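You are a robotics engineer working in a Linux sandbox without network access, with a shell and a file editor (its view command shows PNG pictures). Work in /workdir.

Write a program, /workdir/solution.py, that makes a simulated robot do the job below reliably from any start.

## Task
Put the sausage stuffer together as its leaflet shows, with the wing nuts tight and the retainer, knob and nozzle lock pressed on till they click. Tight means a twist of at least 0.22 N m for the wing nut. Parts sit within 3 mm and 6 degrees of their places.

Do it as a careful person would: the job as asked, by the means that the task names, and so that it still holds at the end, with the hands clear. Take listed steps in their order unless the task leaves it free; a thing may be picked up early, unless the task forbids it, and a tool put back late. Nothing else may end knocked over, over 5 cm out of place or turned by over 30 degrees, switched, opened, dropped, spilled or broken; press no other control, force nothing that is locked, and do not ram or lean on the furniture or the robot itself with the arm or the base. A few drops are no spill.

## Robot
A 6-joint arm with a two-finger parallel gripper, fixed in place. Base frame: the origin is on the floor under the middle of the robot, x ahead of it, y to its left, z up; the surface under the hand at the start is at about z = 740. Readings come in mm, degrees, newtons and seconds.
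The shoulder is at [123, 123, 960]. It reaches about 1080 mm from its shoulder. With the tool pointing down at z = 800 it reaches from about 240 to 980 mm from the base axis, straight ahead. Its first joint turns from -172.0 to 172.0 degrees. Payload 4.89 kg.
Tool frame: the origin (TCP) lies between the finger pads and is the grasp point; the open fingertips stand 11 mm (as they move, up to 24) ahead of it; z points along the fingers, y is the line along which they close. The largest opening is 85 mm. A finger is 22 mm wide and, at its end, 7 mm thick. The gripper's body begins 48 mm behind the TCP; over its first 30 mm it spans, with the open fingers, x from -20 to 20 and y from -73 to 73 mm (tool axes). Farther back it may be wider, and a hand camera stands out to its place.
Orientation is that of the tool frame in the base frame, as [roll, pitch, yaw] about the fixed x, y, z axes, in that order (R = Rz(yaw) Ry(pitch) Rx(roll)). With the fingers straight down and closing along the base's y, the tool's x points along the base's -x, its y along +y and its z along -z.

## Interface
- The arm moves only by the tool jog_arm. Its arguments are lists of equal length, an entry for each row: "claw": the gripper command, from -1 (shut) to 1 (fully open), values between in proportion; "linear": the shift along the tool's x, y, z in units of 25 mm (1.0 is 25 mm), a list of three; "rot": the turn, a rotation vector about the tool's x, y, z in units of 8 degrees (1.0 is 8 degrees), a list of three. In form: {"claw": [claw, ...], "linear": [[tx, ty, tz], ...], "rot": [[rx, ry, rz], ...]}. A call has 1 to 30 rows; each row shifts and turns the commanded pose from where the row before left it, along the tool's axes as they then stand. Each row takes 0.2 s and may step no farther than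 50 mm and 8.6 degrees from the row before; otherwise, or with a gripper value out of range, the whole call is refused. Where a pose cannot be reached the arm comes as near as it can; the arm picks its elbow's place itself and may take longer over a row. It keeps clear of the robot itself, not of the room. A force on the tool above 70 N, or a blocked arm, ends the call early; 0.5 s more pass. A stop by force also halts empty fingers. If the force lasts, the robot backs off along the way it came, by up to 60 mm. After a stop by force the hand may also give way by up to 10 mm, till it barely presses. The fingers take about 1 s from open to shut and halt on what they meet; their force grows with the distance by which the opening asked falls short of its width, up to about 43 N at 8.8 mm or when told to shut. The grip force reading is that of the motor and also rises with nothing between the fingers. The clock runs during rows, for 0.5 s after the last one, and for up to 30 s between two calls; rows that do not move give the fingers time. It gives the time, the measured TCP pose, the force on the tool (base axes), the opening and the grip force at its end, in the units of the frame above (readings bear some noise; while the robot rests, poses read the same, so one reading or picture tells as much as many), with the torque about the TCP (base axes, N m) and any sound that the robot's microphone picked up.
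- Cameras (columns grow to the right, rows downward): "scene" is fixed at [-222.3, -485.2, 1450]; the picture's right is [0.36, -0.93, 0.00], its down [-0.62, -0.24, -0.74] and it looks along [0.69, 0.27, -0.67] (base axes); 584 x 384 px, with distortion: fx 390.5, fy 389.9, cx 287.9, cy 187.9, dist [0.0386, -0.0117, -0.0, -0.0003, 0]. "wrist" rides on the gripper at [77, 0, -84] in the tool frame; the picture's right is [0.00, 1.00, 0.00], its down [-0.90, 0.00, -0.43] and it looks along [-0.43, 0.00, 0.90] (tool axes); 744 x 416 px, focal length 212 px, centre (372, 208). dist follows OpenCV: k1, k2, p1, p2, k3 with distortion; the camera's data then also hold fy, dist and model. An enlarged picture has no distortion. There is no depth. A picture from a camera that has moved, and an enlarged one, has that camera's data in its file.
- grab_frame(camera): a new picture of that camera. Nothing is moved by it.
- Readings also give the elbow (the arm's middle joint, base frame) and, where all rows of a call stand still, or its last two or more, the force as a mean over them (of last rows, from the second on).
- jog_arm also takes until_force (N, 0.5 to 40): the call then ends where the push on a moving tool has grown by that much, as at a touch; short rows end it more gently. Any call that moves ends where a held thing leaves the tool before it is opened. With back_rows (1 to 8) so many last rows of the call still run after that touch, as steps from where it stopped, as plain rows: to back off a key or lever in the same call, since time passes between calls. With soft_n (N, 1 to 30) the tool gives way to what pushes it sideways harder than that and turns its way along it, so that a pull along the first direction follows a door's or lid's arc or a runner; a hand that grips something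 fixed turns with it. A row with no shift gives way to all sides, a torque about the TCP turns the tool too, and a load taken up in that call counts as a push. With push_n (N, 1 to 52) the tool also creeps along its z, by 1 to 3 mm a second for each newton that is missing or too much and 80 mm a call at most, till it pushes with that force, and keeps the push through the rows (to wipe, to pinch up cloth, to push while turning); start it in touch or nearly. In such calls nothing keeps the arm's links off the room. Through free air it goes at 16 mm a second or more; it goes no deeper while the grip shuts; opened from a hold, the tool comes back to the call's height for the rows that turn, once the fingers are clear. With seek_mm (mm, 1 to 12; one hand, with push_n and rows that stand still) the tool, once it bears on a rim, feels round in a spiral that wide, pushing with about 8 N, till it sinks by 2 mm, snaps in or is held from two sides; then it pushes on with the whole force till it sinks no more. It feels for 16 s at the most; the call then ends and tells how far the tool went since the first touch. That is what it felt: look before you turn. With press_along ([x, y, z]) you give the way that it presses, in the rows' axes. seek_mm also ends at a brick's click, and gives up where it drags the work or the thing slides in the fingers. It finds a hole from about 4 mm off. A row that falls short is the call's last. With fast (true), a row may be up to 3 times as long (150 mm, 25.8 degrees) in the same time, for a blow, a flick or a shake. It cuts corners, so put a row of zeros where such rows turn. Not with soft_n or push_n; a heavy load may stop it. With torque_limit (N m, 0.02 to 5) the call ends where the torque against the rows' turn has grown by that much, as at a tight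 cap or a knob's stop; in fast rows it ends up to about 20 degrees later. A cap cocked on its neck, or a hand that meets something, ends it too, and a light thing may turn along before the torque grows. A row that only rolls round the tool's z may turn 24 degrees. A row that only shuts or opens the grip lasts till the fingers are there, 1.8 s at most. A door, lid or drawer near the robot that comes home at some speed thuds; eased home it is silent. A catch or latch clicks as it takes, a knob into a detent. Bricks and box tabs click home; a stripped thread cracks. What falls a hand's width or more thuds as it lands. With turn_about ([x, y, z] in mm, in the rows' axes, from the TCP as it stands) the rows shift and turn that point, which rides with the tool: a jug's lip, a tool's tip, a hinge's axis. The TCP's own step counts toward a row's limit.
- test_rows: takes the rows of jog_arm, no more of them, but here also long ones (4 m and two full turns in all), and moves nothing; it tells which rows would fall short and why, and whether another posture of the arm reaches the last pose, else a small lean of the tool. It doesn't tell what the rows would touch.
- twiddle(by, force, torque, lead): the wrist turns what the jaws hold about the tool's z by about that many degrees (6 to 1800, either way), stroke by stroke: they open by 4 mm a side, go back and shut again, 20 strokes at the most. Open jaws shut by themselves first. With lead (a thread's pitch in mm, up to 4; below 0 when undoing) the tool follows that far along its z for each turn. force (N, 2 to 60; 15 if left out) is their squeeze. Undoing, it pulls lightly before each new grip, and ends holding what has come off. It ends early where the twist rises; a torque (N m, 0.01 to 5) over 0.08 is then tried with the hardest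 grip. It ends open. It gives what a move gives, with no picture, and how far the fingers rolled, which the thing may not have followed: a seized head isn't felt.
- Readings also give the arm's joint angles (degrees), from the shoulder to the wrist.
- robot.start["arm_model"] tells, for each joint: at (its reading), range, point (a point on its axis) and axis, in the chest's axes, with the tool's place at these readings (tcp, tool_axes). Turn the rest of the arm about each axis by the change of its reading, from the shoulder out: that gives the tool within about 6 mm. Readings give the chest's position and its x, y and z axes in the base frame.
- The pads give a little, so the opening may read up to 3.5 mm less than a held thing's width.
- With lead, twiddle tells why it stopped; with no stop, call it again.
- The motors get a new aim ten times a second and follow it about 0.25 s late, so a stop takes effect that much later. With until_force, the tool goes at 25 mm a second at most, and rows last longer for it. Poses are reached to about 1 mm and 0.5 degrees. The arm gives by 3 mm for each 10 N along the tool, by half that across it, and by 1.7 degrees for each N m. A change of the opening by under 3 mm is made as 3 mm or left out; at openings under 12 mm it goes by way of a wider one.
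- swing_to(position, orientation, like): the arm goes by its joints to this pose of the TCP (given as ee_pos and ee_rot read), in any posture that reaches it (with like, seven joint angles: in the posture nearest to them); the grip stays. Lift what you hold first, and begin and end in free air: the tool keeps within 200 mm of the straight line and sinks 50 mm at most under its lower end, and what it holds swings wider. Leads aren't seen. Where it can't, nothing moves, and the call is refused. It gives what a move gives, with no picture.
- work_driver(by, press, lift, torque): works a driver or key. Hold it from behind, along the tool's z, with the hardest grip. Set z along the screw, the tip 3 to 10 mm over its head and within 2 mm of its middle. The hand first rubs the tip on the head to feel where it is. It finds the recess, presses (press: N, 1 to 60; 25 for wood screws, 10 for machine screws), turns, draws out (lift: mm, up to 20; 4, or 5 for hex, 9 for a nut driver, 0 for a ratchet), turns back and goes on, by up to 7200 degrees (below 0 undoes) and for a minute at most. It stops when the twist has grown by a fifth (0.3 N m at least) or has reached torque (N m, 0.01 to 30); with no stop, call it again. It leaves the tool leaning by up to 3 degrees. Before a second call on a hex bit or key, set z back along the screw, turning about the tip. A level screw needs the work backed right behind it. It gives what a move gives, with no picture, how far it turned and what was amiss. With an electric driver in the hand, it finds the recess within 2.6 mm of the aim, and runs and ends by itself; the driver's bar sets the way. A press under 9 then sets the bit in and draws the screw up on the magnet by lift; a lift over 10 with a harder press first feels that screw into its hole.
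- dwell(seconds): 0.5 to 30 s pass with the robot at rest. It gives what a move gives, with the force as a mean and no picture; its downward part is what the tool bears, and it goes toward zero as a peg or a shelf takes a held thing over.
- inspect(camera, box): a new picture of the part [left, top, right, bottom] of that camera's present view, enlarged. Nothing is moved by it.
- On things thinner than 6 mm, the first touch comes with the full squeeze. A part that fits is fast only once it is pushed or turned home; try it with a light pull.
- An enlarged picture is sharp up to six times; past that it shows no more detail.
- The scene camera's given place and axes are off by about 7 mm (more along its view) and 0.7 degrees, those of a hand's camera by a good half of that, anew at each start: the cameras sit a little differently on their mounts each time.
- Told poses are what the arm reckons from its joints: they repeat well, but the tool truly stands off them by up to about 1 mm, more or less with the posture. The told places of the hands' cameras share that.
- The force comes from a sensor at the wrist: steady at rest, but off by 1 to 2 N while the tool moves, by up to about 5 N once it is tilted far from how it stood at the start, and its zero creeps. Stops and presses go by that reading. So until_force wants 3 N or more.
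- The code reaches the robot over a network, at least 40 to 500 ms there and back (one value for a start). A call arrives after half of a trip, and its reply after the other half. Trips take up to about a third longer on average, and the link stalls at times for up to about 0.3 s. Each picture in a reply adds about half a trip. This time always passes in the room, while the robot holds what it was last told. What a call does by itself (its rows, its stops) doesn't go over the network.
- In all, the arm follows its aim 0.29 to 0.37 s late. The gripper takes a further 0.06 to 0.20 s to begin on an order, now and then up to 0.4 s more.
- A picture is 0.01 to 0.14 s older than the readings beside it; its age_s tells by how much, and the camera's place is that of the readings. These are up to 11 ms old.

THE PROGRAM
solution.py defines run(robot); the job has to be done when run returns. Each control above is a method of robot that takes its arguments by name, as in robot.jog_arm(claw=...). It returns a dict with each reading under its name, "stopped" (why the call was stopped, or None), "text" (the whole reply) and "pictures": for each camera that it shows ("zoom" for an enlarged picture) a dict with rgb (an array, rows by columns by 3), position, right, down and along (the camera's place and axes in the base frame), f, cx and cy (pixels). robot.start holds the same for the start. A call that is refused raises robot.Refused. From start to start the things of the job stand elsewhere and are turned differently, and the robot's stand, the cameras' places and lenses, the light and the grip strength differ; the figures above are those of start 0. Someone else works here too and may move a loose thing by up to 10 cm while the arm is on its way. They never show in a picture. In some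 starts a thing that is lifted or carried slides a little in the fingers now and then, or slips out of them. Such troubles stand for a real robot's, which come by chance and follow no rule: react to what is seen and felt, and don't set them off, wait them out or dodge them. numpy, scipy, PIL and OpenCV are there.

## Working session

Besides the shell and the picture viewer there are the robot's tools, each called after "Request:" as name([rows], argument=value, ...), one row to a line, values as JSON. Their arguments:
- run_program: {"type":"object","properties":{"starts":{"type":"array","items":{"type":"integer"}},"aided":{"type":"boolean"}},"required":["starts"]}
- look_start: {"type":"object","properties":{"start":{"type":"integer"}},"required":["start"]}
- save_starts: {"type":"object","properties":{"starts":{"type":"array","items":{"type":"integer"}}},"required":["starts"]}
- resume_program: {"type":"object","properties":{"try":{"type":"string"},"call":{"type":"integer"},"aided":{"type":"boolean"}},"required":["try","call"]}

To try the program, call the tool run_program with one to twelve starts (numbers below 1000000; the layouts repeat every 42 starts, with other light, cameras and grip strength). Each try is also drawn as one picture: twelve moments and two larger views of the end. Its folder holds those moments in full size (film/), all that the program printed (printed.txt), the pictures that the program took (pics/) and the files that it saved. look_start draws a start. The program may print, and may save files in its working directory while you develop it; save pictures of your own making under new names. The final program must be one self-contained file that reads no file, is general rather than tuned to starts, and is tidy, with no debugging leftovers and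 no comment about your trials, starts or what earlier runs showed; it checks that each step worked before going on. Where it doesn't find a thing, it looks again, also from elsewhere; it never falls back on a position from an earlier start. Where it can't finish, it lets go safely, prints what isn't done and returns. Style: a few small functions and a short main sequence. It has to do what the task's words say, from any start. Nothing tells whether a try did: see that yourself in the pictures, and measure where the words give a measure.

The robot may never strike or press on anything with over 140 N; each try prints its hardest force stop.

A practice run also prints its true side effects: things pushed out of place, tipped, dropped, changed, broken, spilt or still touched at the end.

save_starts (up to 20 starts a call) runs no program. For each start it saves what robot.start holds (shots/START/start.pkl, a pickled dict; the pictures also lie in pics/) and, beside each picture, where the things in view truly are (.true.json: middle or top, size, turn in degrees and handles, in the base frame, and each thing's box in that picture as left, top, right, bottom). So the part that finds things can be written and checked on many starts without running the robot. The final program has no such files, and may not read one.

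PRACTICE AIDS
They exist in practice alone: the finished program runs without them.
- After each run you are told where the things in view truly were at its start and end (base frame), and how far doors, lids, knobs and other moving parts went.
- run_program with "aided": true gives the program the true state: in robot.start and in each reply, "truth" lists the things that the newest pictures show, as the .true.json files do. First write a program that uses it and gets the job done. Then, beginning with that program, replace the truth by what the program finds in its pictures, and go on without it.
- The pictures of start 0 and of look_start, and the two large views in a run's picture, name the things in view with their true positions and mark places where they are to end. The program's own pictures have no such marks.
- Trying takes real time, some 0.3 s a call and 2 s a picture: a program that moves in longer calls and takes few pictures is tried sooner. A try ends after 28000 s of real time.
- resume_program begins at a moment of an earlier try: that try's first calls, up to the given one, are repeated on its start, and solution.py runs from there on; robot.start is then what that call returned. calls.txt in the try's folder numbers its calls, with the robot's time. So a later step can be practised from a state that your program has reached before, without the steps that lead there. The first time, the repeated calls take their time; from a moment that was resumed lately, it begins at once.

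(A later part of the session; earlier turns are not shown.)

```bash
cd /workdir/dev; cat src/j_job.py src/k_main.py
```

```text
# ---------------------------------------------------------------- working with the fingertips

def touches(point, gap):
    """Tool poses that have the lowest edge of the fingertips at the point."""
    return np.array([frame(point, tool_axes(toward, tilt)) @ frame((-10 * np.sign(tilt), 0, -fingertip(gap)))
                     for toward in range(0, 360, 15) for tilt in range(-54, 55, 6)])


def shove_plan(pilot, part, length=40):
    """The tool pose from which to push the part towards more room and away from the leaflet, and the stroke to make."""
    world, skin = pilot.world, carry(part.pose, part.shape.skin) - part.centre
    ways, floor = np.array([turn(angle * Z)[0] for angle in range(0, 360, 15)]), skin[:, 2].min()
    room = sum(world.gaps(part.centre + length * ways + height * Z, 0, [part], height) for height in (15, 30, 60, 120))
    for way in ways[np.argsort(RANDOM.normal(0, 4, len(ways)) + 25 * ways @ world.base[:3, 1] - room)]:
        slides = [frame(distance * way) for distance in np.linspace(8, length, 5)]
        if world.room([raised(slide @ part.pose, 2) for slide in slides], part.shape.dots, [part]).min() < 0:
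            continue
        spots = lattice((skin @ way).min() - np.arange(-2, 15, 4), (-6, 0, 6), (floor + 1, min(0, floor + 25)))
        tools = np.vstack([touches(part.centre + spot @ (way, np.cross(Z, way), Z), 0) for spot in spots])
        tools = tools[(world.room(tools, tip_balls(0)) > 1) & (world.room(slides[0] @ tools, tip_balls(0)) < 0)]
        tools = tools[world.room(tools, hand_balls(0)) > 1]
        for slide in slides[::2]:
            tools = tools[world.room(slide @ tools, hand_balls(0), [part]) > 0]
        index = easiest(pilot, part, tools, 0, 50, slack=0)[1]
        if index is not None:
            return tools[index], length * way
    raise Trouble(f"there is no way to get at the {part.kind.name}")


def shove(hand, part):
    """Push the part along what it lies on, with the fingers shut."""
    tool, stroke = shove_plan(hand.pilot, part)
    LOG("  shove", hand.world.base[:3, :3].T @ stroke, "tilt", round(angle_between(tool[:3, 2], -Z)))  #dev
    hand.visit(tool)
    hand.reach(tool, 0)
    hand.arm.shift(stroke, stride=4, until_force=8)
    LOG("  shoved", hand.arm.pose[:3, 3] - tool[:3, 3], hand.arm.reading["wrist_force"], hand.arm.reading["stopped"])  #dev
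    part.pose = frame(hand.arm.pose[:3, 3] - tool[:3, 3] - 5 * unit(stroke)) @ part.pose
    hand.arm.shift(-4 * unit(stroke))
    hand.release()
    hand.review(part)


def push(hand, part, seat):
    """Push on the part's top with the fingertips, until it clicks or will bear no more."""
    arm, gap = hand.arm, 20
    tools = touches(carry(part.pose, part.shape.centre * [1, 1, 2]) + 4 * Z, gap)
    index = easiest(hand.pilot, part, tools, gap, hand.world.headway(seat, part.shape.dots, part) + 20)[1]
    if index is None:
        raise Trouble(f"there is no way to press the {part.kind.name}")
    hand.world.tried.append(tools[index])
    hand.hover(tools[index])
    hand.reach(tools[index], gap)
    LOG("  press tilt", round(angle_between(tools[index][:3, 2], -Z)), "cam", round(heading(hand.world.base[:3, :3].T @ tools[index][:3, 0])))  #dev
    for _ in range(25):
        reading = arm.follow([raised(arm.aim, -2)], pause=2)
        LOG("  press", (arm.pose[:3, 3] - tools[index][:3, 3] + 4 * Z).round(1), reading["wrist_force"], arm.gap, reading.get("heard"))  #dev
        if arm.clicked or reading["wrist_force"][2] > 36:
            break
    hand.release()


def press(hand, part, seat):
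    """Make the part snap home. If it stays silent and its ends look alike, it is taken to be upside down."""
    for _ in range(2):
        if not hand.arm.clicked:
            push(hand, part, seat)
    if not hand.arm.clicked:
        if part.kind in REVERSIBLE:
            part.swap_ends()
            part.reversible = False
        raise Trouble(f"the {part.kind.name} does not click")
    part.pose = seat


def tighten(arm):
    """Turn on in small steps. Returns whether the twist has grown well past what counts as tight."""
    return any(arm.roll(3)["torque"][2] > 0.38 for _ in range(20))


def screw(hand, nut, seat):
    """Run the nut down its stud by half turns, and tighten it."""
    arm, above = hand.arm, (fingertip(WINGS.width) + 14.5) * Z
    nut.pose = frame([*seat[:2, 3], nut.pose[2, 3]], nut.pose[:3, :3])
    tool = min((frame(nut.pose[:3, 3] + above, tool_axes(heading(side * nut.pose[:3, 0]))) for side in SIDES),
               key=lambda tool: abs(arm.chain.joints(tool)[5]))
    hand.hover(tool)
    hand.reach(tool, 48)
    for _ in range(22):
        arm.open_to(12, -5)
        if abs(arm.gap - WINGS.width) > 3:
            raise Trouble("the fingers did not get hold of the wing nut")
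        tight = arm.roll(max(10, 90 - arm.joints[5]), 15, push_n=3, torque_limit=0.15)["stopped"] and tighten(arm)
        LOG("  stroke", carry(inverse(hand.world.base), arm.pose[:3, 3]), arm.joints[5], arm.gap, arm.reading["wrist_force"], arm.reading["torque"], arm.reading.get("heard"), tight)  #dev
        nut.pose = frame([*seat[:2, 3], max(seat[2, 3], nut.pose[2, 3] - PITCH / 2)], turn(heading(arm.pose[:3, 0]) * Z))
        if tight:
            hand.release()
            return hand.locate(nut)
        arm.open_to(48)
        if arm.joints[5] > 0:
            arm.roll(-180)
        arm.settle(nut.pose[:3, 3] + above)
    raise Trouble("the wing nut does not get tight")


# ---------------------------------------------------------------- the job

class Step:
    """Put a part of this kind at `place` in the base's frame, in line with the part of kind `on` if given.

    The part stands `proud` of its place until `finish` makes it fast, and may be let go `drop` higher still.
    It counts as being in once it is within `slack` of that height.
    """

    def __init__(self, kind, place, on=None, drop=0, proud=0, slack=5, finish=None, axes=None):
        self.kind, self.place, self.on, self.finish = kind, frame(place, axes), on, finish
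        self.drop, self.proud, self.slack = drop, proud, slack


STEPS = [
    Step(CUP, (0, 0, 0), slack=4),
    Step(GASKET, (0, 0, 31.5), CUP, drop=15.5, slack=2),
    Step(PLUNGER, (0, 0, 37), CUP, slack=7),
    Step(SEAL, (0, 0, 45), PLUNGER, drop=1.5, slack=2),
    Step(RETAINER, (0, 0, 51), PLUNGER, proud=1, finish=press),
    Step(BARREL, (0, 0, 37), CUP),
    Step(HEAD, (0, 0, 157), slack=14),
    Step(BUSH, (0, 0, 159), HEAD),
    *[Step(WASHER, (side * POST_X, 0, 169), drop=6) for side in SIDES],
    *[Step(NUT, (side * POST_X, 0, 172), proud=7.5, slack=2, finish=screw) for side in SIDES],
    Step(KNOB, (0, 0, 201), BUSH, proud=1, finish=press),
    Step(STEEL, (0, -50.5, 16), CUP, axes=turn(90 * X)),
    Step(LOCK, (0, -42, 32), CUP, proud=1, slack=3, finish=press),
    Step(WIDE, (-PEG_X, PEG_Y, 0), slack=10),
    Step(THIN, (PEG_X, PEG_Y, 0), slack=10)]


class Job:
    """`detoured` is how many times in a row the present part has been set down to be taken anew."""

    def __init__(self, robot):
        self.hand, self.troubles, self.detoured = Hand(robot), (Trouble, robot.Refused), 0
        self.arm, self.world, self.pilot = self.hand.arm, self.hand.world, self.hand.pilot

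    def prepare(self):
        """Find the base and the parts."""
        if not any(measure_base(self.hand, spot_base(self.hand)) for _ in range(3)):
            raise Trouble("the stuffer's base cannot be made out")
        for x, y in SURVEYS[0][1::-1]:
            survey(self.hand, x, y, (0, 1))
        search(self.hand, self.arm.pose[:3, 3])

    def anchor(self, step):
        return next((part for part in self.world.fitted if part.kind is step.on), None)

    def seat(self, step):
        """Where the step's part is to end."""
        anchor, base = self.anchor(step), self.world.base
        return (levelled(anchor.pose, base[2, 3]) if anchor else base) @ step.place

    def sits(self, part, step, proud):
        """Whether the part is in the step's place, or no more than `proud` above it."""
        seat, axes = self.seat(step), [0, 2] if part.kind in (CUP, HEAD, LOCK) else [2]
        offset = part.centre - carry(seat, part.shape.centre)
        angle = min(max(angle_between(pose[:3, k], seat[:3, k]) for k in axes) for pose in part.kind.variants(part.pose))
        return norm(offset - np.clip(offset[2], 0, proud) * Z) < 3 and angle < 6

    def direct_plan(self, part, step):
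        """A plan that brings the part to its place, or None. A part that may drop is let go higher if the fingers need the room."""
        goal = raised(self.seat(step), step.proud + step.drop)
        if step.kind is NUT:
            return plan_grip(self.pilot, part, [goal @ spin(angle) for angle in range(0, 360, 15)], 3, [WINGS])
        pinches = [pinch for pinch in step.kind.pinches if not pinch.cost]
        plans = (plan_grip(self.pilot, part, step.kind.variants(raised(goal, more)), pinches=pinches)
                 for more in range(3 if step.drop else 1))
        return next(filter(None, plans), None)

    def free_places(self, part):
        """Places on the mats that are far from other things and near the part, the best first."""
        places = np.vstack([carry(mat, lattice(range(-100, 101, 25), range(-60, 116, 25), [0])) for mat in self.world.mats.values()])
        room = np.min([norm((places - other.centre)[:, :2]) - other.shape.reach
                       for other in self.world.parts if other is not part], axis=0)
        overhead = self.world.gaps(places + 150 * Z, 0, [part], 150)
        return places[np.argsort(0.1 * norm(places - part.centre) - np.minimum(room, 80) - overhead)]

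    def detours(self, part):
        """Sets of poses at which the part could be set down to be taken anew, the most helpful first."""
        on_side = [turn(90 * axis) for axis in (X, -X, Y, -Y)] if part.pose[2, 2] < -0.3 else []
        for ways in filter(None, ([np.eye(3)], on_side, [part.kind.variants(part.pose)[0][:3, :3]])):
            rests = [frame(axes=turn(yaw * Z) @ way) @ frame(-part.shape.centre) for way in ways for yaw in range(0, 360, 15)]
            rests = [raised(rest, -carry(rest, part.shape.skin)[:, 2].min()) for rest in rests]
            for place in self.free_places(part)[[0, 6]]:
                yield [frame(place) @ rest for rest in rests
                       if abs(rest[2, 2]) > 0.95 or angle_between(rest[:2, 2], -place[:2]) < 35]

    def plan(self, part, step):
        """A plan that brings the part to its place or else to where it is easier to take, and whether it is the former."""
        self.world.rest(part)
        direct = self.direct_plan(part, step)
        plans = [direct]
        for goals in self.detours(part):
            if any(plan and plan.cost < 12 + 4 * self.detoured for plan in plans):
                break
            plans.append(plan_grip(self.pilot, part, goals))
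        if not any(plans):
            raise Cornered(part, "lies where it cannot be gripped")
        best = min(filter(None, plans), key=lambda plan: plan.cost)
        return best, best is direct

    def move(self, part, step):
        """Take the part to its place, or to where it is easier to take, and see where it has come to rest."""
        hand, tried = self.hand, self.world.tried
        tried.append(self.plan(part, step)[0].pick)
        hand.visit(raised(tried[-1], 40))
        hand.locate(part)
        tried.pop()
        plan, direct = self.plan(part, step)
        LOG("  plan", direct, round(plan.cost, 1), "w", plan.width, "tilt", round(angle_between(plan.pick[:3, 2], -Z)), "origin in tool", (inverse(plan.pick) @ plan.start)[:3, 3])  #dev
        tried += [plan.pick, plan.goal @ inverse(plan.start) @ plan.pick]
        self.detoured = 0 if direct else self.detoured + 1
        hand.take(part, plan)
        hand.bring(plan.goal)
        try:
            hand.lower(plan.goal, step.slack if direct else 8, snug=direct and step.kind is LOCK)
        except Lost as lost:
            print(f"Looking where it fell: {lost}.")
        hand.release()
        part.pose = raised(plan.goal, -step.drop * direct)
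        hand.locate(part, 0.4)
        if part.score < 0.55:
            hand.review(part)

    def find(self, step, near):
        """Look for the missing parts: in the step's place if one was lost close to it, and then all over the table."""
        seat = raised(self.seat(step), step.proud)
        if step.kind in self.world.missing() and norm((near - seat[:3, 3])[:2]) < 60:
            verify(self.hand, Part(step.kind, seat))
        search(self.hand, near)

    def attempt(self, step):
        """Work on the step with the next part of its kind. Returns whether the step is done."""
        seat = self.seat(step)
        if not self.world.loose(step.kind):
            self.find(step, seat[:3, 3])
        if not self.world.loose(step.kind):
            raise Stuck(f"the {step.kind.name} is nowhere to be seen")
        close = [part for part in self.world.loose(step.kind) if norm(part.centre - carry(seat, part.shape.centre)) < 20]
        part = (close or self.world.loose(step.kind))[0]
        if close:
            self.hand.review(part)
        if not self.sits(part, step, step.proud):
            self.move(part, step)
        if step.finish and self.sits(part, step, step.proud):
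            step.finish(self.hand, part, seat)
        LOG("  result", self.sits(part, step, 0), (inverse(self.seat(step)) @ part.pose)[:3, 3], round(angle_between(self.seat(step)[:3, 2], part.pose[:3, 2]), 1))  #dev
        if self.sits(part, step, 0):
            self.world.fitted.append(part)
        return part in self.world.fitted

    def recover(self, step, trouble):
        """Free the hand; then look for a lost part, free a cornered one, or look again at what the step builds on."""
        self.hand.put_back()
        if isinstance(trouble, Cornered):
            shove(self.hand, trouble.part)
        elif isinstance(trouble, Lost) and trouble.part in self.world.loose():
            self.world.parts.remove(trouble.part)
            self.find(step, trouble.part.centre)
        elif self.anchor(step) and not isinstance(trouble, Lost):
            self.hand.review(self.anchor(step))

    def install(self, step, attempts=20, seconds=1500):
        """Fit the step's part, trying again after any trouble."""
        self.world.tried, self.arm.clicked, trouble = [], False, None
        deadline = self.arm.reading["time"] + seconds
        while attempts and self.arm.reading["time"] < deadline:
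            attempts -= 1
            try:
                if trouble:
                    self.recover(step, trouble)
                trouble = None
                if self.attempt(step):
                    return
            except self.troubles as fresh:
                print(f"Trying again: {fresh}.")
                trouble, self.detoured = fresh, 0
        raise Stuck(f"the {step.kind.name} could not be fitted")

    def withdraw(self):
        """Let go, and take the hand well clear."""
        try:
            self.hand.put_back()
        except self.troubles:
            self.hand.release()
        self.arm.follow([self.pilot.within_reach(raised(self.arm.aim, max(0, 1080 - self.arm.aim[2, 3])))], stride=20)


def run(robot):
    job, done = Job(robot), 0
    try:
        job.prepare()
        for step in STEPS:
            job.install(step)
            done += 1
        print("The sausage stuffer is put together.")
    except (Stuck, *job.troubles) as trouble:
        print(f"Stopped: {trouble}. Not fitted: {', '.join(step.kind.name for step in STEPS[done:])}.")
    job.withdraw()
```

View /workdir/runs/038_start40/film.png

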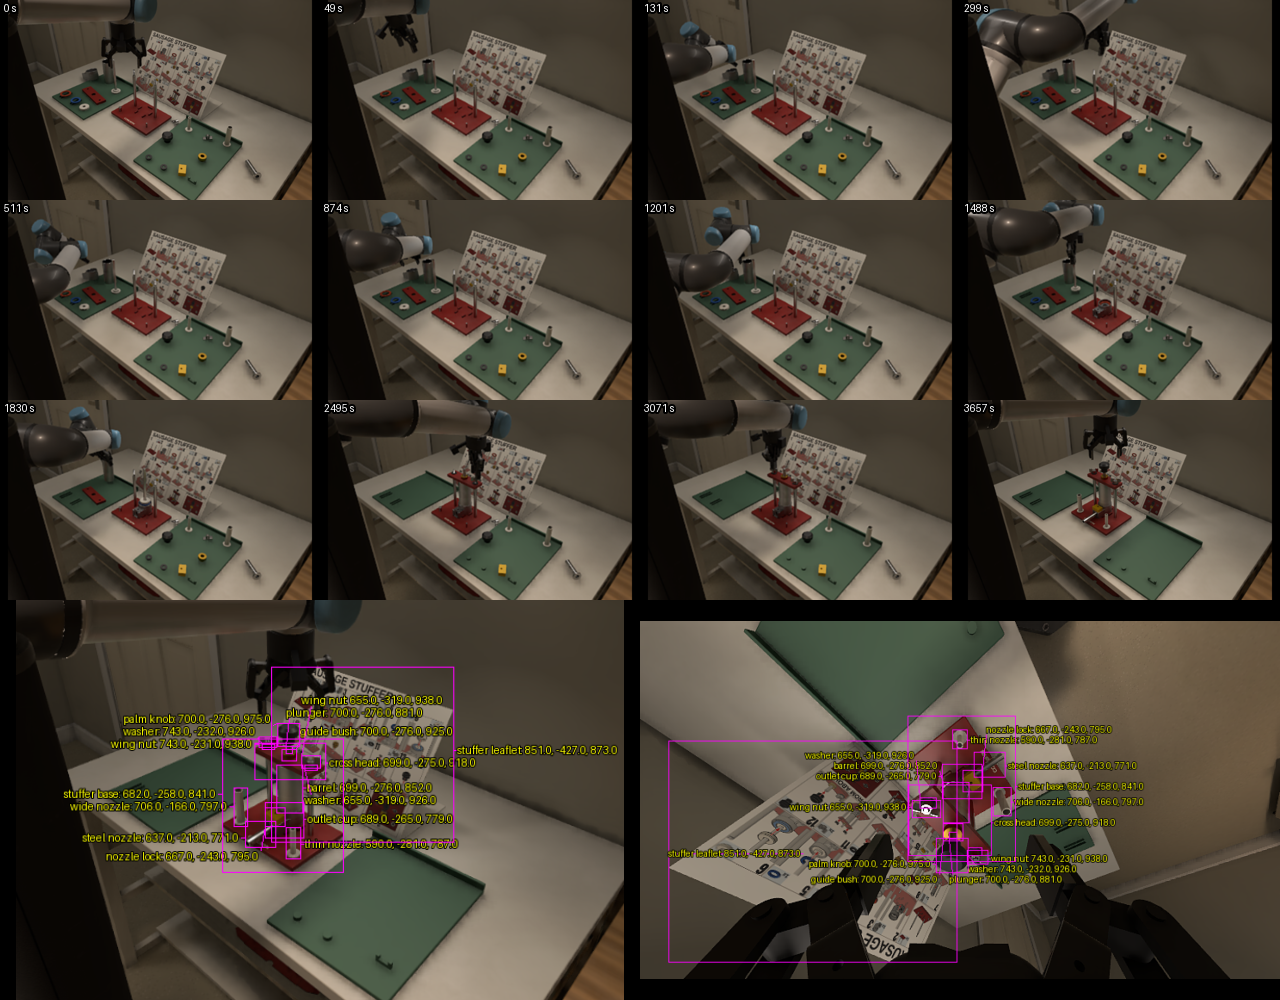

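```bash
cd /workdir/dev; cat pm.py; python3 pm.py 038_start139 785,789,792,779 ; cat src/b_models.py
```

```text
import sys,glob
from PIL import Image,ImageDraw
run=glob.glob(f'/workdir/runs/{sys.argv[1]}')[0];ns=sys.argv[2].split(',');c=int(sys.argv[3]) if len(sys.argv)>3 else 3
w=1500//c;h=w*416//744
W=Image.new('RGB',(w*c,h*((len(ns)+c-1)//c)))
for i,n in enumerate(ns):
    im=Image.open(glob.glob(f'{run}/pics/{int(n):03d}_*.png')[0]).resize((w,h),Image.LANCZOS);ImageDraw.Draw(im).text((3,3),n,fill='yellow');W.paste(im,((i%c)*w,(i//c)*h))
W.save('/workdir/dev/m.png')

# ---------------------------------------------------------------- the kit
# The base's frame lies on its plate between the posts: x to the right, y to the back, z up.

SIDES = (1, -1)
POST_X, PEG_X, PEG_Y, PITCH = 62, 82, -73, 1.25
CHAMFERS = dict(bevel=(0.4, 0.4), foot=(0.4, 0.4), mouth=0.7)
BASE = Shape(Block((-110, 110), (-105, 55), (-12.5, 0), 3),
             *[Tube(6.4, 0, 156.3, at=(s * POST_X, 0), bevel=(0.5, 0.5)) for s in SIDES],
             *[Tube(3.9, 156.3, 184.5, at=(s * POST_X, 0), bevel=(0.8, 0.8)) for s in SIDES],
             Tube(6.55, 0, 20.5, at=(-PEG_X, PEG_Y), bevel=(1.2, 1.2)),
             Tube(3.45, 0, 20.5, at=(PEG_X, PEG_Y), bevel=(1.2, 1.2)), step=3)
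MAT = Shape(Block((-130, 130), (-165, 165), (-10, 0), 1), Block((-130, 130), (159, 165), (-10, 15), 1), step=6)
RAILS = Shape(*[Block((x - 9.5, x + 9.5), (-146, -84), (0, 8)) for x in (-86, 0)], step=50)
STANDS = Shape(*[Tube(8, 0, 8, at=(x, -126)) for x in (-91, -21)], Block((69, 101), (-112, -103), (0, 13)), step=50)
TABLE = Shape(Block((-900, 900), (-255, 600), (-60, 0)), step=1000)
LEAFLET = Shape(Block((-225, 225), (-10, 20), (-10, 305)), step=500)
LEAFLET_POSE = frame((0, 128, -15), turn(-25 * X))


class Pinch:
    """Two opposite faces of a part, `width` apart, that reach from `low` to `high` along z.

    The fingers close along y, turned to one of the `headings`, and touch `skew` to either side of the z axis.
    These axes are the part's own unless `seat` gives others. A pinch with a `cost` is a makeshift.
    """

    def __init__(self, width, low, high, headings=(0,), seat=np.eye(4), skew=0, cost=0):
        self.width, self.low, self.high, self.headings = width, low, high, headings
        self.seat, self.skew, self.cost = seat, skew, cost


def endwise(bottom, top, reach, at):
    """A pinch along a part's axis, on faces that reach either way along its x from the place `at`."""
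    return Pinch(top - bottom, -reach, reach, (0, 180), frame([*at, (bottom + top) / 2], np.array([Y, Z, X]).T))


class Kind:
    """A kind of part, its origin in the middle of its underside.

    `symmetry` is the turn about z that leaves it the same (0 for a round part), `tilts` are the turns about x
    at which it commonly rests, and a `soft` part squashes in the fingers.
    """

    def __init__(self, name, paint, shape, pinches, symmetry=0, tilts=(0,), count=1, soft=False):
        self.name, self.paint, self.shape, self.pinches = name, paint, shape, pinches
        self.symmetry, self.tilts, self.count, self.soft = symmetry, tilts, count, soft

    def variants(self, pose):
        """The poses at which the part would look the same."""
        if not self.symmetry:
            pose = pose @ spin(heading(pose[2, :2]))
        return [pose @ spin(angle) for angle in range(0, 360, self.symmetry or 15)]


def nozzle(name, radius, length, tilts):
    shape = Shape(Tube(15, 0, 3, radius - 2.1), Tube(radius, 3, length, radius - 2.1))
    return Kind(name, "grey", shape, [Pinch(2 * radius, 3, length)], tilts=tilts)


CUP = Kind("outlet cup", "grey", Shape(
    Tube(29.3, 0, 32), Tube(29.3, 32, 48, 26.8), Block((-18.7, 18.7), (-49.5, -20), (0, 31.5)),
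    *[Block((s * 16, s * 18.7), (-58, -49.5), (0, 31.5)) for s in SIDES],
    *[Block((s * 11, s * 18.7), (-58, -54.5), (0, 31.5)) for s in SIDES],
    Tube(3, 31.5, 43, at=(0, -42), bevel=(0.7, 0.7)), marks=[((0, 0, 32), 10.9)]),
    [Pinch(58.6, 0, 48, range(0, 360, 15))], symmetry=360)
GASKET = Kind("gasket", "red", Shape(Tube(26, 0, 5, 17)), [Pinch(52, 0, 5)], soft=True)
PLUNGER = Kind("plunger", "grey", Shape(Tube(23, 0, 8), Tube(14, 8, 12.3), Tube(6, 12.3, 178, bevel=(1.3, 1.3))),
               [Pinch(12, 13, 176)], tilts=(0, 96))
SEAL = Kind("piston seal", "blue", Shape(Tube(23, 0, 6, 14.5)), [Pinch(46, 0, 6)], soft=True)
RETAINER = Kind("retainer disc", "grey", Shape(Tube(22, 0, 11, 6.2, bevel=(1.7, 1.7), foot=(1.7, 1.7))),
                [Pinch(44, 1.7, 9.3)], tilts=(0, 24))
BARREL = Kind("barrel", "mirror", Shape(Tube(26, 0, 120, 23.4, mouth=0.9)), [Pinch(52, 0, 120)], tilts=(0, 90))
HEAD = Kind("cross head", "red", Shape(Block((-78, 78), (-24, 24), (0, 12)), marks=[
    ((0, 0, 12), 10.1), *[((s * POST_X, 0, 12), 4.6) for s in SIDES]]),
    [Pinch(48, 0, 12, seat=frame(x * X), cost=abs(x) / 10) for x in (0, 18, -18, 36, -36, 54, -54)], symmetry=180)
BUSH = Kind("guide bush", "yellow", Shape(Tube(9.55, 0, 10, 6.4), Tube(15, 10, 21, 6.4, **CHAMFERS)),
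            [Pinch(30, 10, 21)], tilts=range(0, 181, 30))
WASHER = Kind("washer", "grey", Shape(Tube(12, 0, 3, 4.4, **CHAMFERS), step=1), [Pinch(24, 0, 3)], count=2)
WINGS = Pinch(5, -10, 10, seat=frame(17 * Z, turn(90 * Y)))
NUT = Kind("wing nut", "grey", Shape(Tube(8.5, 0, 11.5, 4.4, mouth=0.7), *[
    Block((s * 6.2, s * 18.7), (-2.5, 2.5), (3.8, 20.4), 1.6) for s in SIDES], step=1),
    [WINGS, Pinch(38, 4, 20, (-18, -13, -9, 0, 9, 13, 18), spin(90), skew=1), endwise(0, 20.4, 10, (0, 0)),
     endwise(0, 11.5, 4, (0, 6.5)), endwise(3.8, 20.4, 4, (13.5, 0))],
    symmetry=180, tilts=(0, 90), count=2)
KNOB = Kind("palm knob", "grey", Shape(Tube(12.75, 0, 19), Tube(21, 19, 37, bevel=(7, 6))), [Pinch(42, 19, 31)],
            tilts=(0, 65, 90))
STEEL = nozzle("steel nozzle", 8.3, 75, (85, 100))
LOCK = Kind("nozzle lock", "yellow", Shape(Block((-19, 19), (-16, 9), (0, 16)), marks=[((0, 0, z), 3.3) for z in (0, 16)]),
            [Pinch(38, 0, 16, (90, 270), frame(-3.5 * Y)), Pinch(25, 0, 16, (0, 180), frame(-3.5 * Y))], symmetry=360)
WIDE = nozzle("wide nozzle", 9.5, 85, (0, 94))
THIN = nozzle("thin nozzle", 6.2, 65, (0, 98))
KINDS = (CUP, GASKET, PLUNGER, SEAL, RETAINER, BARREL, HEAD, BUSH, WASHER, NUT, KNOB, STEEL, LOCK, WIDE, THIN)
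LEDGES = {CUP: [(0, 0, 38), (0, 0, 52)], HEAD: [(x, 0, 19) for x in (-48, 0, 48)]}
SLIGHT = GASKET, SEAL, WASHER, NUT  # so low that the fingertips feel for what they lie on
SLIDING = BARREL, HEAD  # rub as they go into their places
REVERSIBLE = GASKET, SEAL, RETAINER, BARREL, HEAD, WASHER, LOCK  # look the same upside down
# Half turns (axis, pivot) after which a part looks much the same although it is the wrong way round.
HALF_TURNS = {BUSH: (X, 15.5 * Z), KNOB: (X, 25 * Z), NUT: (X, 12.1 * Z), LOCK: (Z, LOCK.shape.centre)}


# ---------------------------------------------------------------- the gripper, in the tool's frame

CAMERA_MOUNT = frame((77, 0, -84.2), turn(90 * Z) @ turn(-25.5 * X))


def fingertip(gap):
    """How far the fingertips stand ahead of the TCP at this opening."""
    return np.sqrt(57.15 ** 2 - (gap / 2 - 5.2) ** 2) - 32.7


def finger_shape(gap):
    """The fingers as they block the hand camera's view."""
    tip, inner = fingertip(gap), gap / 2
    pads = [Block((-12, 12), (s * (inner - 0.5), s * (inner + 8)), (tip - 38, tip + 1)) for s in SIDES]
    backs = [Block((-9, 9), (s * (inner + 6), s * (inner + 15)), (tip - 40, tip - 5)) for s in SIDES]
    links = [Block((-18, 18), (s * inner, s * 75), (-90, tip - 36)) for s in SIDES]
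    return Shape(*pads, *backs, *links, Block((-21, 21), (-45, 45), (-90, -46)), step=50)


def balls(xs, ys, zs, radius):
    centres = lattice(xs, ys, zs)
    return np.c_[centres, np.full(len(centres), radius)]


def tip_balls(gap):
    """Balls (centre, radius) along the edges of the fingertips."""
    return balls((-9.5, -3, 3, 9.5), np.outer(SIDES, (gap / 2 + 1.5, gap / 2 + 5.5)).ravel(), [fingertip(gap) - 1.5], 1.5)


@functools.cache
def hand_balls(gap):
    """Balls (centre, radius) that fill the hand at this opening, with some room to spare round its body."""
    tip, inner = fingertip(gap), gap / 2
    knuckle, joint = np.array([inner + 7.5, tip - 43.5]), np.array([inner + 25.5, tip - 50.5])
    bars = np.vstack([np.linspace(knuckle, (13, -88), 4), np.linspace(joint, (55 + gap / 12, -65 - 0.28 * gap), 4)])
    half = np.vstack([
        balls((-7.5, -2.5, 2.5, 7.5), [inner + 3.5], tip - np.linspace(3.5, 34, 6), 3.5),
        balls((-3.5, 3.5), [inner + 9.5], tip - np.linspace(10.5, 34, 4), 4.5),
        *[balls((-11, 0, 11), [y], [z], 9.5) for y, z in bars],
        balls((-10, 10), [7], [-57], 12), balls([0], [20], [-80], 26), balls([-45], [7], (-92, -105, -118), 15),
        balls([82], [8], (-99, -104), 20), balls([52], [0], [-119], 14), balls([0], [0], range(-125, -240, -25), 42)])
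    return np.vstack([tip_balls(gap), half, half * [1, -1, 1, 1]])
```

```bash
cd /workdir/dev; cat src/h_grasp.py src/i_hand.py
```

```text
# ---------------------------------------------------------------- choosing a grip

SLACK = 10


@functools.cache
def grips(kind, pinch):
    """Ways to hold the kind by this pinch: the tool's poses in the part's frame, their costs, and gravity's levers."""
    tip, length, found = fingertip(pinch.width), pinch.high - pinch.low, []
    lines = lattice((-pinch.skew, pinch.skew), [0], np.linspace(pinch.low, pinch.high, 60)).reshape(2, -1, 3)
    heights = np.linspace(pinch.low, pinch.high, 7 if length < 50 else 15)
    depths = range(4, 9) if pinch.skew else (min(3, length - 0.7), 5, 8, 12)
    middle = carry(inverse(pinch.seat), kind.shape.core)[:, 2].mean()
    for swing, height, offset, depth in itertools.product(range(-174, 181, 6), heights, (-7, 0, 7), depths):
        axes = tool_axes(0, swing)
        grip = frame(height * Z - axes @ (offset, 0, tip - depth), axes)
        across, _, along = np.moveaxis(carry(inverse(grip), lines), 2, 0)
        touch = (np.abs(across) < 10.5) & (tip - 36 < along) & (along < tip)
        if touch.any(1).all():
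            cost = pinch.cost + 12 / (length * touch.mean(1).min()) + 4 / (tip - along[touch].mean()) + abs(offset) / 20
            lever = abs(lines[touch, 2].mean() - middle)
            found += [(pinch.seat @ spin(angle) @ grip, cost + pinch.skew * (angle / 9) ** 2, lever) for angle in pinch.headings]
    return [np.array(column) for column in zip(*found)]


def awkwardness(tools, steepest=70):
    """The cost of tool poses that are tilted, or that have one finger higher than the other."""
    tilt, lean = np.degrees(np.arccos(np.clip(-tools[..., 2, 2], -1, 1))), np.degrees(np.arcsin(tools[..., 2, 1].clip(-1, 1)))
    return np.where((tilt < steepest) & (np.abs(lean) < 25), (tilt / 45) ** 2 + (lean / 8) ** 2, np.inf)


def tightness(world, part, tools, spheres, steepest=70):
    """The cost of tool poses that are awkward, or that bring these balls close to anything but the part."""
    costs = awkwardness(tools, steepest)
    live = costs < np.inf
    if live.any():
        room = world.room(tools[live], spheres, [part], 4)
        costs[live] += np.where(room > 0, 2.5 / (room.clip(0) + 1) - 0.5, np.inf)
    return costs


class Plan:
    """Take a part that lies at `start` with the tool at `pick`, where it is `width` wide, and bring it to `goal`."""

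    def __init__(self, cost, width, start, pick, goal):
        self.cost, self.width, self.start, self.pick, self.goal = cost, width, start, pick, goal


def easiest(pilot, part, tools, width, rise, steepest=70, slack=SLACK):
    """The cost and index of the best of these tool poses, each to be reached from `rise` above it."""
    opened, closed = hand_balls(round(width + slack)), hand_balls(round(width))
    costs = tightness(pilot.world, part, tools, np.vstack([opened, closed]), steepest)
    for index in np.flatnonzero(costs < np.inf):
        changes = [inverse(other) @ tools[index] for other in (pilot.arm.aim, *pilot.world.tried)]
        costs[index] += norm(twist(changes[0])) / 600 + 2 * sum(norm(c[:3, 3]) < 25 and norm(twist(c)) < 20 for c in changes[1:])
    best = np.inf, None
    for index in np.argsort(costs):
        if costs[index] >= best[0]:
            break
        if all(pilot.posture(raised(tools[index], height)) is not None for height in (0, rise + 10)):
            room = pilot.world.room([raised(tools[index], height) for height in range(10, 250, 10)], opened, [part], 10).min()
            if room > 1:
                best = min(best, (costs[index] + 8 / room - 8 / 10, index), key=lambda entry: entry[0])
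    return best


def candidates(world, part, pinch, starts, goals, steepest):
    """Grips (least cost in all, own cost, pose) that leave the fingertips room, roughly the best first."""
    poses, costs, levers = grips(part.kind, pinch)
    tips, spheres = tip_balls(pinch.width), hand_balls(round(pinch.width + 2))
    costs = costs + levers * max(norm(starts[0, :2, 2]), norm(goals[0, :2, 2])) / 25
    bounds = costs + awkwardness(starts[:, None] @ poses).min(0) + awkwardness(goals[:, None] @ poses, steepest).min(0)
    order = np.argsort(bounds)[:np.isfinite(bounds).sum()]
    for batch in np.split(order, range(400, len(order), 400)):
        least = costs[batch] + tightness(world, part, starts[:, None] @ poses[batch], tips).min(0)
        live = least < np.inf
        least[live] += tightness(world, part, goals[:, None] @ poses[batch[live]], tips, steepest).min(0)
        for rank in np.argsort(least)[:np.isfinite(least).sum()]:
            if (part.shape.distance(carry(poses[batch[rank]], spheres[:, :3])) > spheres[:, 3]).all():
                yield least[rank], costs[batch[rank]], poses[batch[rank]]


def plan_grip(pilot, part, goals, steepest=70, pinches=None):
    """The best plan that takes the part to one of the goals, or None. Past the likeliest grips, only samples are tried."""
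    starts, goals, plans = np.array(part.kind.variants(part.pose)), np.array(goals), []
    rise = max(40, pilot.world.headway(goals[0], part.shape.dots, part) + 10)
    for pinch in pinches or part.kind.pinches:
        patience = 600
        for least, cost, grip in candidates(pilot.world, part, pinch, starts, goals, steepest):
            patience -= 1 + 3 * len(plans)
            if patience < 0 and plans:
                break
            if all(least < plan.cost for plan in plans) and (patience > 0 or patience % 10 == 0):
                pick_cost, pick = easiest(pilot, part, starts @ grip, pinch.width, 50)
                if pick is None:
                    continue
                place_cost, place = easiest(pilot, part, goals @ grip, pinch.width, rise, steepest)
                if place is not None:
                    plans.append(Plan(cost + pick_cost + place_cost, pinch.width, starts[pick], starts[pick] @ grip, goals[place]))
    return min(plans, key=lambda plan: plan.cost, default=None)


# ---------------------------------------------------------------- handling parts

PECKS = [radius * turn(angle * Z)[0] for radius, count in ((0, 1), (1, 6), (2, 10))
         for angle in np.linspace(0, 360, count, endpoint=False)]


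class Hand:
    """Looks at parts, picks them up and sets them down.

    `plan` is the plan by which a part was last taken, and `sight` its pose in the fingers as the camera shows it.
    """

    def __init__(self, robot):
        self.arm, self.world, self.plan, self.sight = Arm(robot), World(), None, None
        self.eye, self.pilot = Eye(self.arm), Pilot(self.arm, self.world)

    def picture(self, part):
        blockers = [thing for thing in self.world.things([part]) if thing[0] not in (TABLE, LEAFLET, RAILS, STANDS)]
        return self.eye.shoot(part.centre, part.shape.reach + 10, blockers)

    def hover(self, pose):
        if not self.pilot.travel(self.pilot.above(pose)):
            raise Trouble("there is no clear way for the arm")

    def confirm(self, part):
        """Make sure, as far as it shows from here, that the part has not been moved."""
        view = self.picture(part)
        SEEN("confirm", self, part, refined(part.kind, part.pose, [view], 0), [view])  #dev
        if len(view.visible(part.shape, part.pose)) > 80 and refined(part.kind, part.pose, [view], 0).score < 0.4:
            raise Lost(part, "has been moved")

    def visit(self, pose):
        """Bring the empty hand over the pose. It comes from high up, and first looks at the taller parts round about."""
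        if norm((pose - self.arm.aim)[:2, 3]) > 100:
            self.pilot.climb(self.arm.aim)
            self.pilot.climb(pose)
            for part in self.world.loose():
                if part.centre[2] > MAT_TOP + 15 and norm((part.centre - pose[:3, 3])[:2]) < 200:
                    self.confirm(part)
        self.hover(pose)

    def locate(self, part, least=0.55):
        """Bring the part's pose up to date, looking from where the hand is and from either side of that."""
        self.arm.open_to(85)
        home, views = self.arm.aim, []
        for shift in np.outer((60, -60, 0), unit(home[:3, 1] * [1, 1, 0])):
            if self.pilot.travel(self.pilot.above(frame(shift) @ home)):
                views.append(self.picture(part))
        seen = relocated(part, views)
        SEEN("locate", self, part, seen, views)  #dev
        if seen.score < least:
            raise Lost(part, "is not where it should be")
        part.pose, part.score = seen.pose, seen.score

    def review(self, part, least=0.55):
        """Go to a part and locate it, from the front if the arm gets there."""
        poses = [viewpoint(part.centre, heading(self.world.base[:3, 1]) + yaw, pitch, 150)
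                 for pitch in (30, 55, 10) for yaw in (0, 45, -45)]
        self.visit(max(poses, key=lambda pose: self.pilot.posture(self.pilot.above(pose)) is not None))
        self.locate(part, least)

    def sighting(self):
        """The held part's pose in the tool's frame, as the camera shows it."""
        arm, part = self.arm, self.arm.load
        if part.kind.soft:
            part.shape = part.kind.shape.squashed(min(1, arm.gap / self.plan.width))
        view = self.picture(part)
        slides = lattice(range(-8, 9), [0], range(-8, 9), [0], range(-15, 16, 3), [0]).reshape(-1, 3) @ arm.pose[:3, :3].T
        starts = arm.pose @ self.sight, best_match(part.shape, [part.pose], slides.reshape(-1, 6), [view])[1]
        fits = [fit(part.shape, pose, [view], (2, 1.2, 0.6, 0.4), (3, 3, 3, 5, 5, 5)) for pose in starts]
        scores = np.array([agreement(part.shape, pose, [view]) for pose in fits]) + (0.05, 0)
        WATCH(self, part, view, inverse(arm.pose) @ fits[scores.argmax()], scores)  #dev
        if scores.max() < 0.55 and arm.reading["finger_force"] < 1:
            raise Lost(arm.unload(), "slipped out of the fingers")
        if scores.max() < 0.55:
            raise Trouble(f"the {part.kind.name} does not sit in the fingers as it should")
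        return inverse(arm.pose) @ fits[scores.argmax()]

    def slide(self, seen):
        """The slide between the pads that best explains a sighting, and how much of it (mm) the camera can really see.

        One picture tells little about distance, so a slide is taken to go downward where in doubt.
        """
        shape, down = self.arm.load.shape, self.arm.pose[2, :3] * [1, 0, 1]
        before, after = carry(self.sight, shape.centre), carry(seen, shape.centre)
        ray = unit(before - self.eye.mount[:3, 3])
        likely, noise = 16 * np.outer(down, down) + np.diag([2, 0, 2]), 3 * np.outer(ray, ray) + 0.05 * np.eye(3)
        shift = likely @ np.linalg.solve(likely + noise, after - before)
        slide = frame(before + shift, turn(twist(seen @ inverse(self.sight)) * Y)) @ frame(-before)
        core = carry(self.sight, shape.core)
        LOG(f"     slid {np.percentile(norm(np.cross(carry(slide, core) - core, ray)), 80):.1f}", shift.round(1), twist(slide)[1].round(1))  #dev
        return slide, np.percentile(norm(np.cross(carry(slide, core) - core, ray)), 80)

    def watch(self):
        """Look at the held part, and allow for it if it has slid. Returns whether it has."""
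        slide, extent = self.slide(self.sighting())
        if extent > 1:
            self.arm.hold, self.sight = slide @ self.arm.hold, slide @ self.sight
            self.arm.load.pose = self.arm.pose @ self.arm.hold
        return extent > 1

    def reach(self, pose, gap):
        """Come straight down to the pose with the fingers at this opening."""
        arm = self.arm
        arm.open_to(gap)
        if arm.follow([raised(pose, 4)], stride=5, until_force=5)["stopped"]:
            raise Trouble("the fingers met something on their way down")
        arm.shift(pose[:3, 3] - arm.pose[:3, 3], stride=2, pause=2)
        arm.settle(pose[:3, 3])

    def take(self, part, plan):
        """Grip the part as planned and lift it."""
        arm, self.plan = self.arm, plan
        self.hover(plan.pick)
        self.confirm(part)
        self.reach(plan.pick, plan.width + SLACK)
        floor = self.world.landing(plan.pick, tip_balls(plan.width + SLACK), [part], 5.5)
        if part.kind in SLIGHT and floor > -5.5:
            arm.shift((floor - 2) * Z, stride=1, until_force=4)
        arm.grip(plan.width)
        LOG("  at pick", round(floor, 1), arm.pose[:3, 3] - plan.pick[:3, 3], arm.reading["wrist_force"], arm.gap, arm.reading["finger_force"])  #dev
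        if not part.kind.soft and abs(arm.gap - plan.width) > 3.5:
            raise Trouble(f"the fingers did not get hold of the {part.kind.name}")
        hold = inverse(arm.pose) @ plan.start
        hold[1, 3] = (inverse(plan.pick) @ plan.start)[1, 3]
        arm.load, arm.hold, self.sight = part, hold, hold
        arm.follow([], pause=1)
        seen = self.sighting()
        if self.slide(seen)[1] > 3:
            raise Trouble(f"the {part.kind.name} gave way as it was gripped")
        self.sight = seen
        if arm.follow([raised(arm.aim, 15)], stride=5, until_force=20)["stopped"]:
            raise Trouble(f"the {part.kind.name} does not come free")
        self.hover(arm.aim)
        self.watch()

    def bring(self, goal):
        """Carry the held part until it is over the goal."""
        for _ in range(4):
            self.hover(goal @ inverse(self.arm.hold))
            if not self.watch():
                return
        raise Trouble(f"the {self.arm.load.kind.name} keeps sliding in the fingers")

    def descend(self, place):
        """Lower the held part's origin on to the place, or until it meets something. Returns how far it stays above."""
        arm, part = self.arm, self.arm.load
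        force = 10 if part.kind in SLIDING else 4
        for _ in range(8):
            height = part.pose[2, 3] - place[2]
            arm.settle(place + height * Z, arm.hold[:3, 3])
            leg = height + 1 if height < 25 else min(height - 12, 58)
            if arm.follow([raised(arm.aim, -leg)], stride=2, until_force=force)["stopped"] or height < 25:
                break
        LOG("  lower", round(part.pose[2, 3] - place[2], 1), "at", carry(inverse(self.world.base), part.pose[:3, 3]).round(1), "off", part.pose[:2, 3] - place[:2], arm.reading["wrist_force"], bool(arm.reading["stopped"]), arm.gap, arm.reading.get("heard"))  #dev
        return part.pose[2, 3] - place[2]

    def feel(self, place):
        """Let the wrist feel round with the held part until that sinks. Returns how far it stays above the place."""
        arm = self.arm
        arm.follow([], pause=3, push_n=8, seek_mm=3, press_along=(-arm.pose[2, :3]).tolist())
        LOG("  feel", round(arm.load.pose[2, 3] - place[2], 1), arm.reading["stopped"])  #dev
        return arm.load.pose[2, 3] - place[2]

    def lower(self, goal, slack, snug):
        """Lower the held part to the goal, or as near as the fingertips let it, trying round about where it meets a rim."""
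        arm = self.arm
        for count, peck in enumerate(PECKS[:3] if snug else PECKS):
            lift = max(0, self.world.landing(goal @ inverse(arm.hold), tip_balls(arm.gap), [arm.load], 8))
            place = goal[:3, 3] + lift * Z + peck
            if self.descend(place) < slack or snug and self.feel(place) < slack:
                return
            arm.shift(3 * Z)
            if (snug or count % 6 == 0) and self.watch():
                self.bring(goal)
        raise Trouble(f"the {arm.load.kind.name} does not go in")

    def release(self):
        """Open the fingers and rise clear."""
        arm = self.arm
        if arm.load:
            arm.unload()
            arm.open_to(self.plan.width + SLACK)
        elif arm.reading["finger_force"] > 5:
            arm.open_to(arm.gap + SLACK)
        arm.follow([self.pilot.above(raised(arm.aim, 30))], stride=12)

    def put_back(self):
        """Set the held part down where it came from, if there is one, and let go."""
        arm = self.arm
        if arm.load and norm((arm.load.pose - self.plan.start)[:3, 3]) > 8:
            self.hover(self.plan.start @ inverse(arm.hold))
            arm.follow([raised(self.plan.start, -5) @ inverse(arm.hold)], stride=2, until_force=4)
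        self.release()
```

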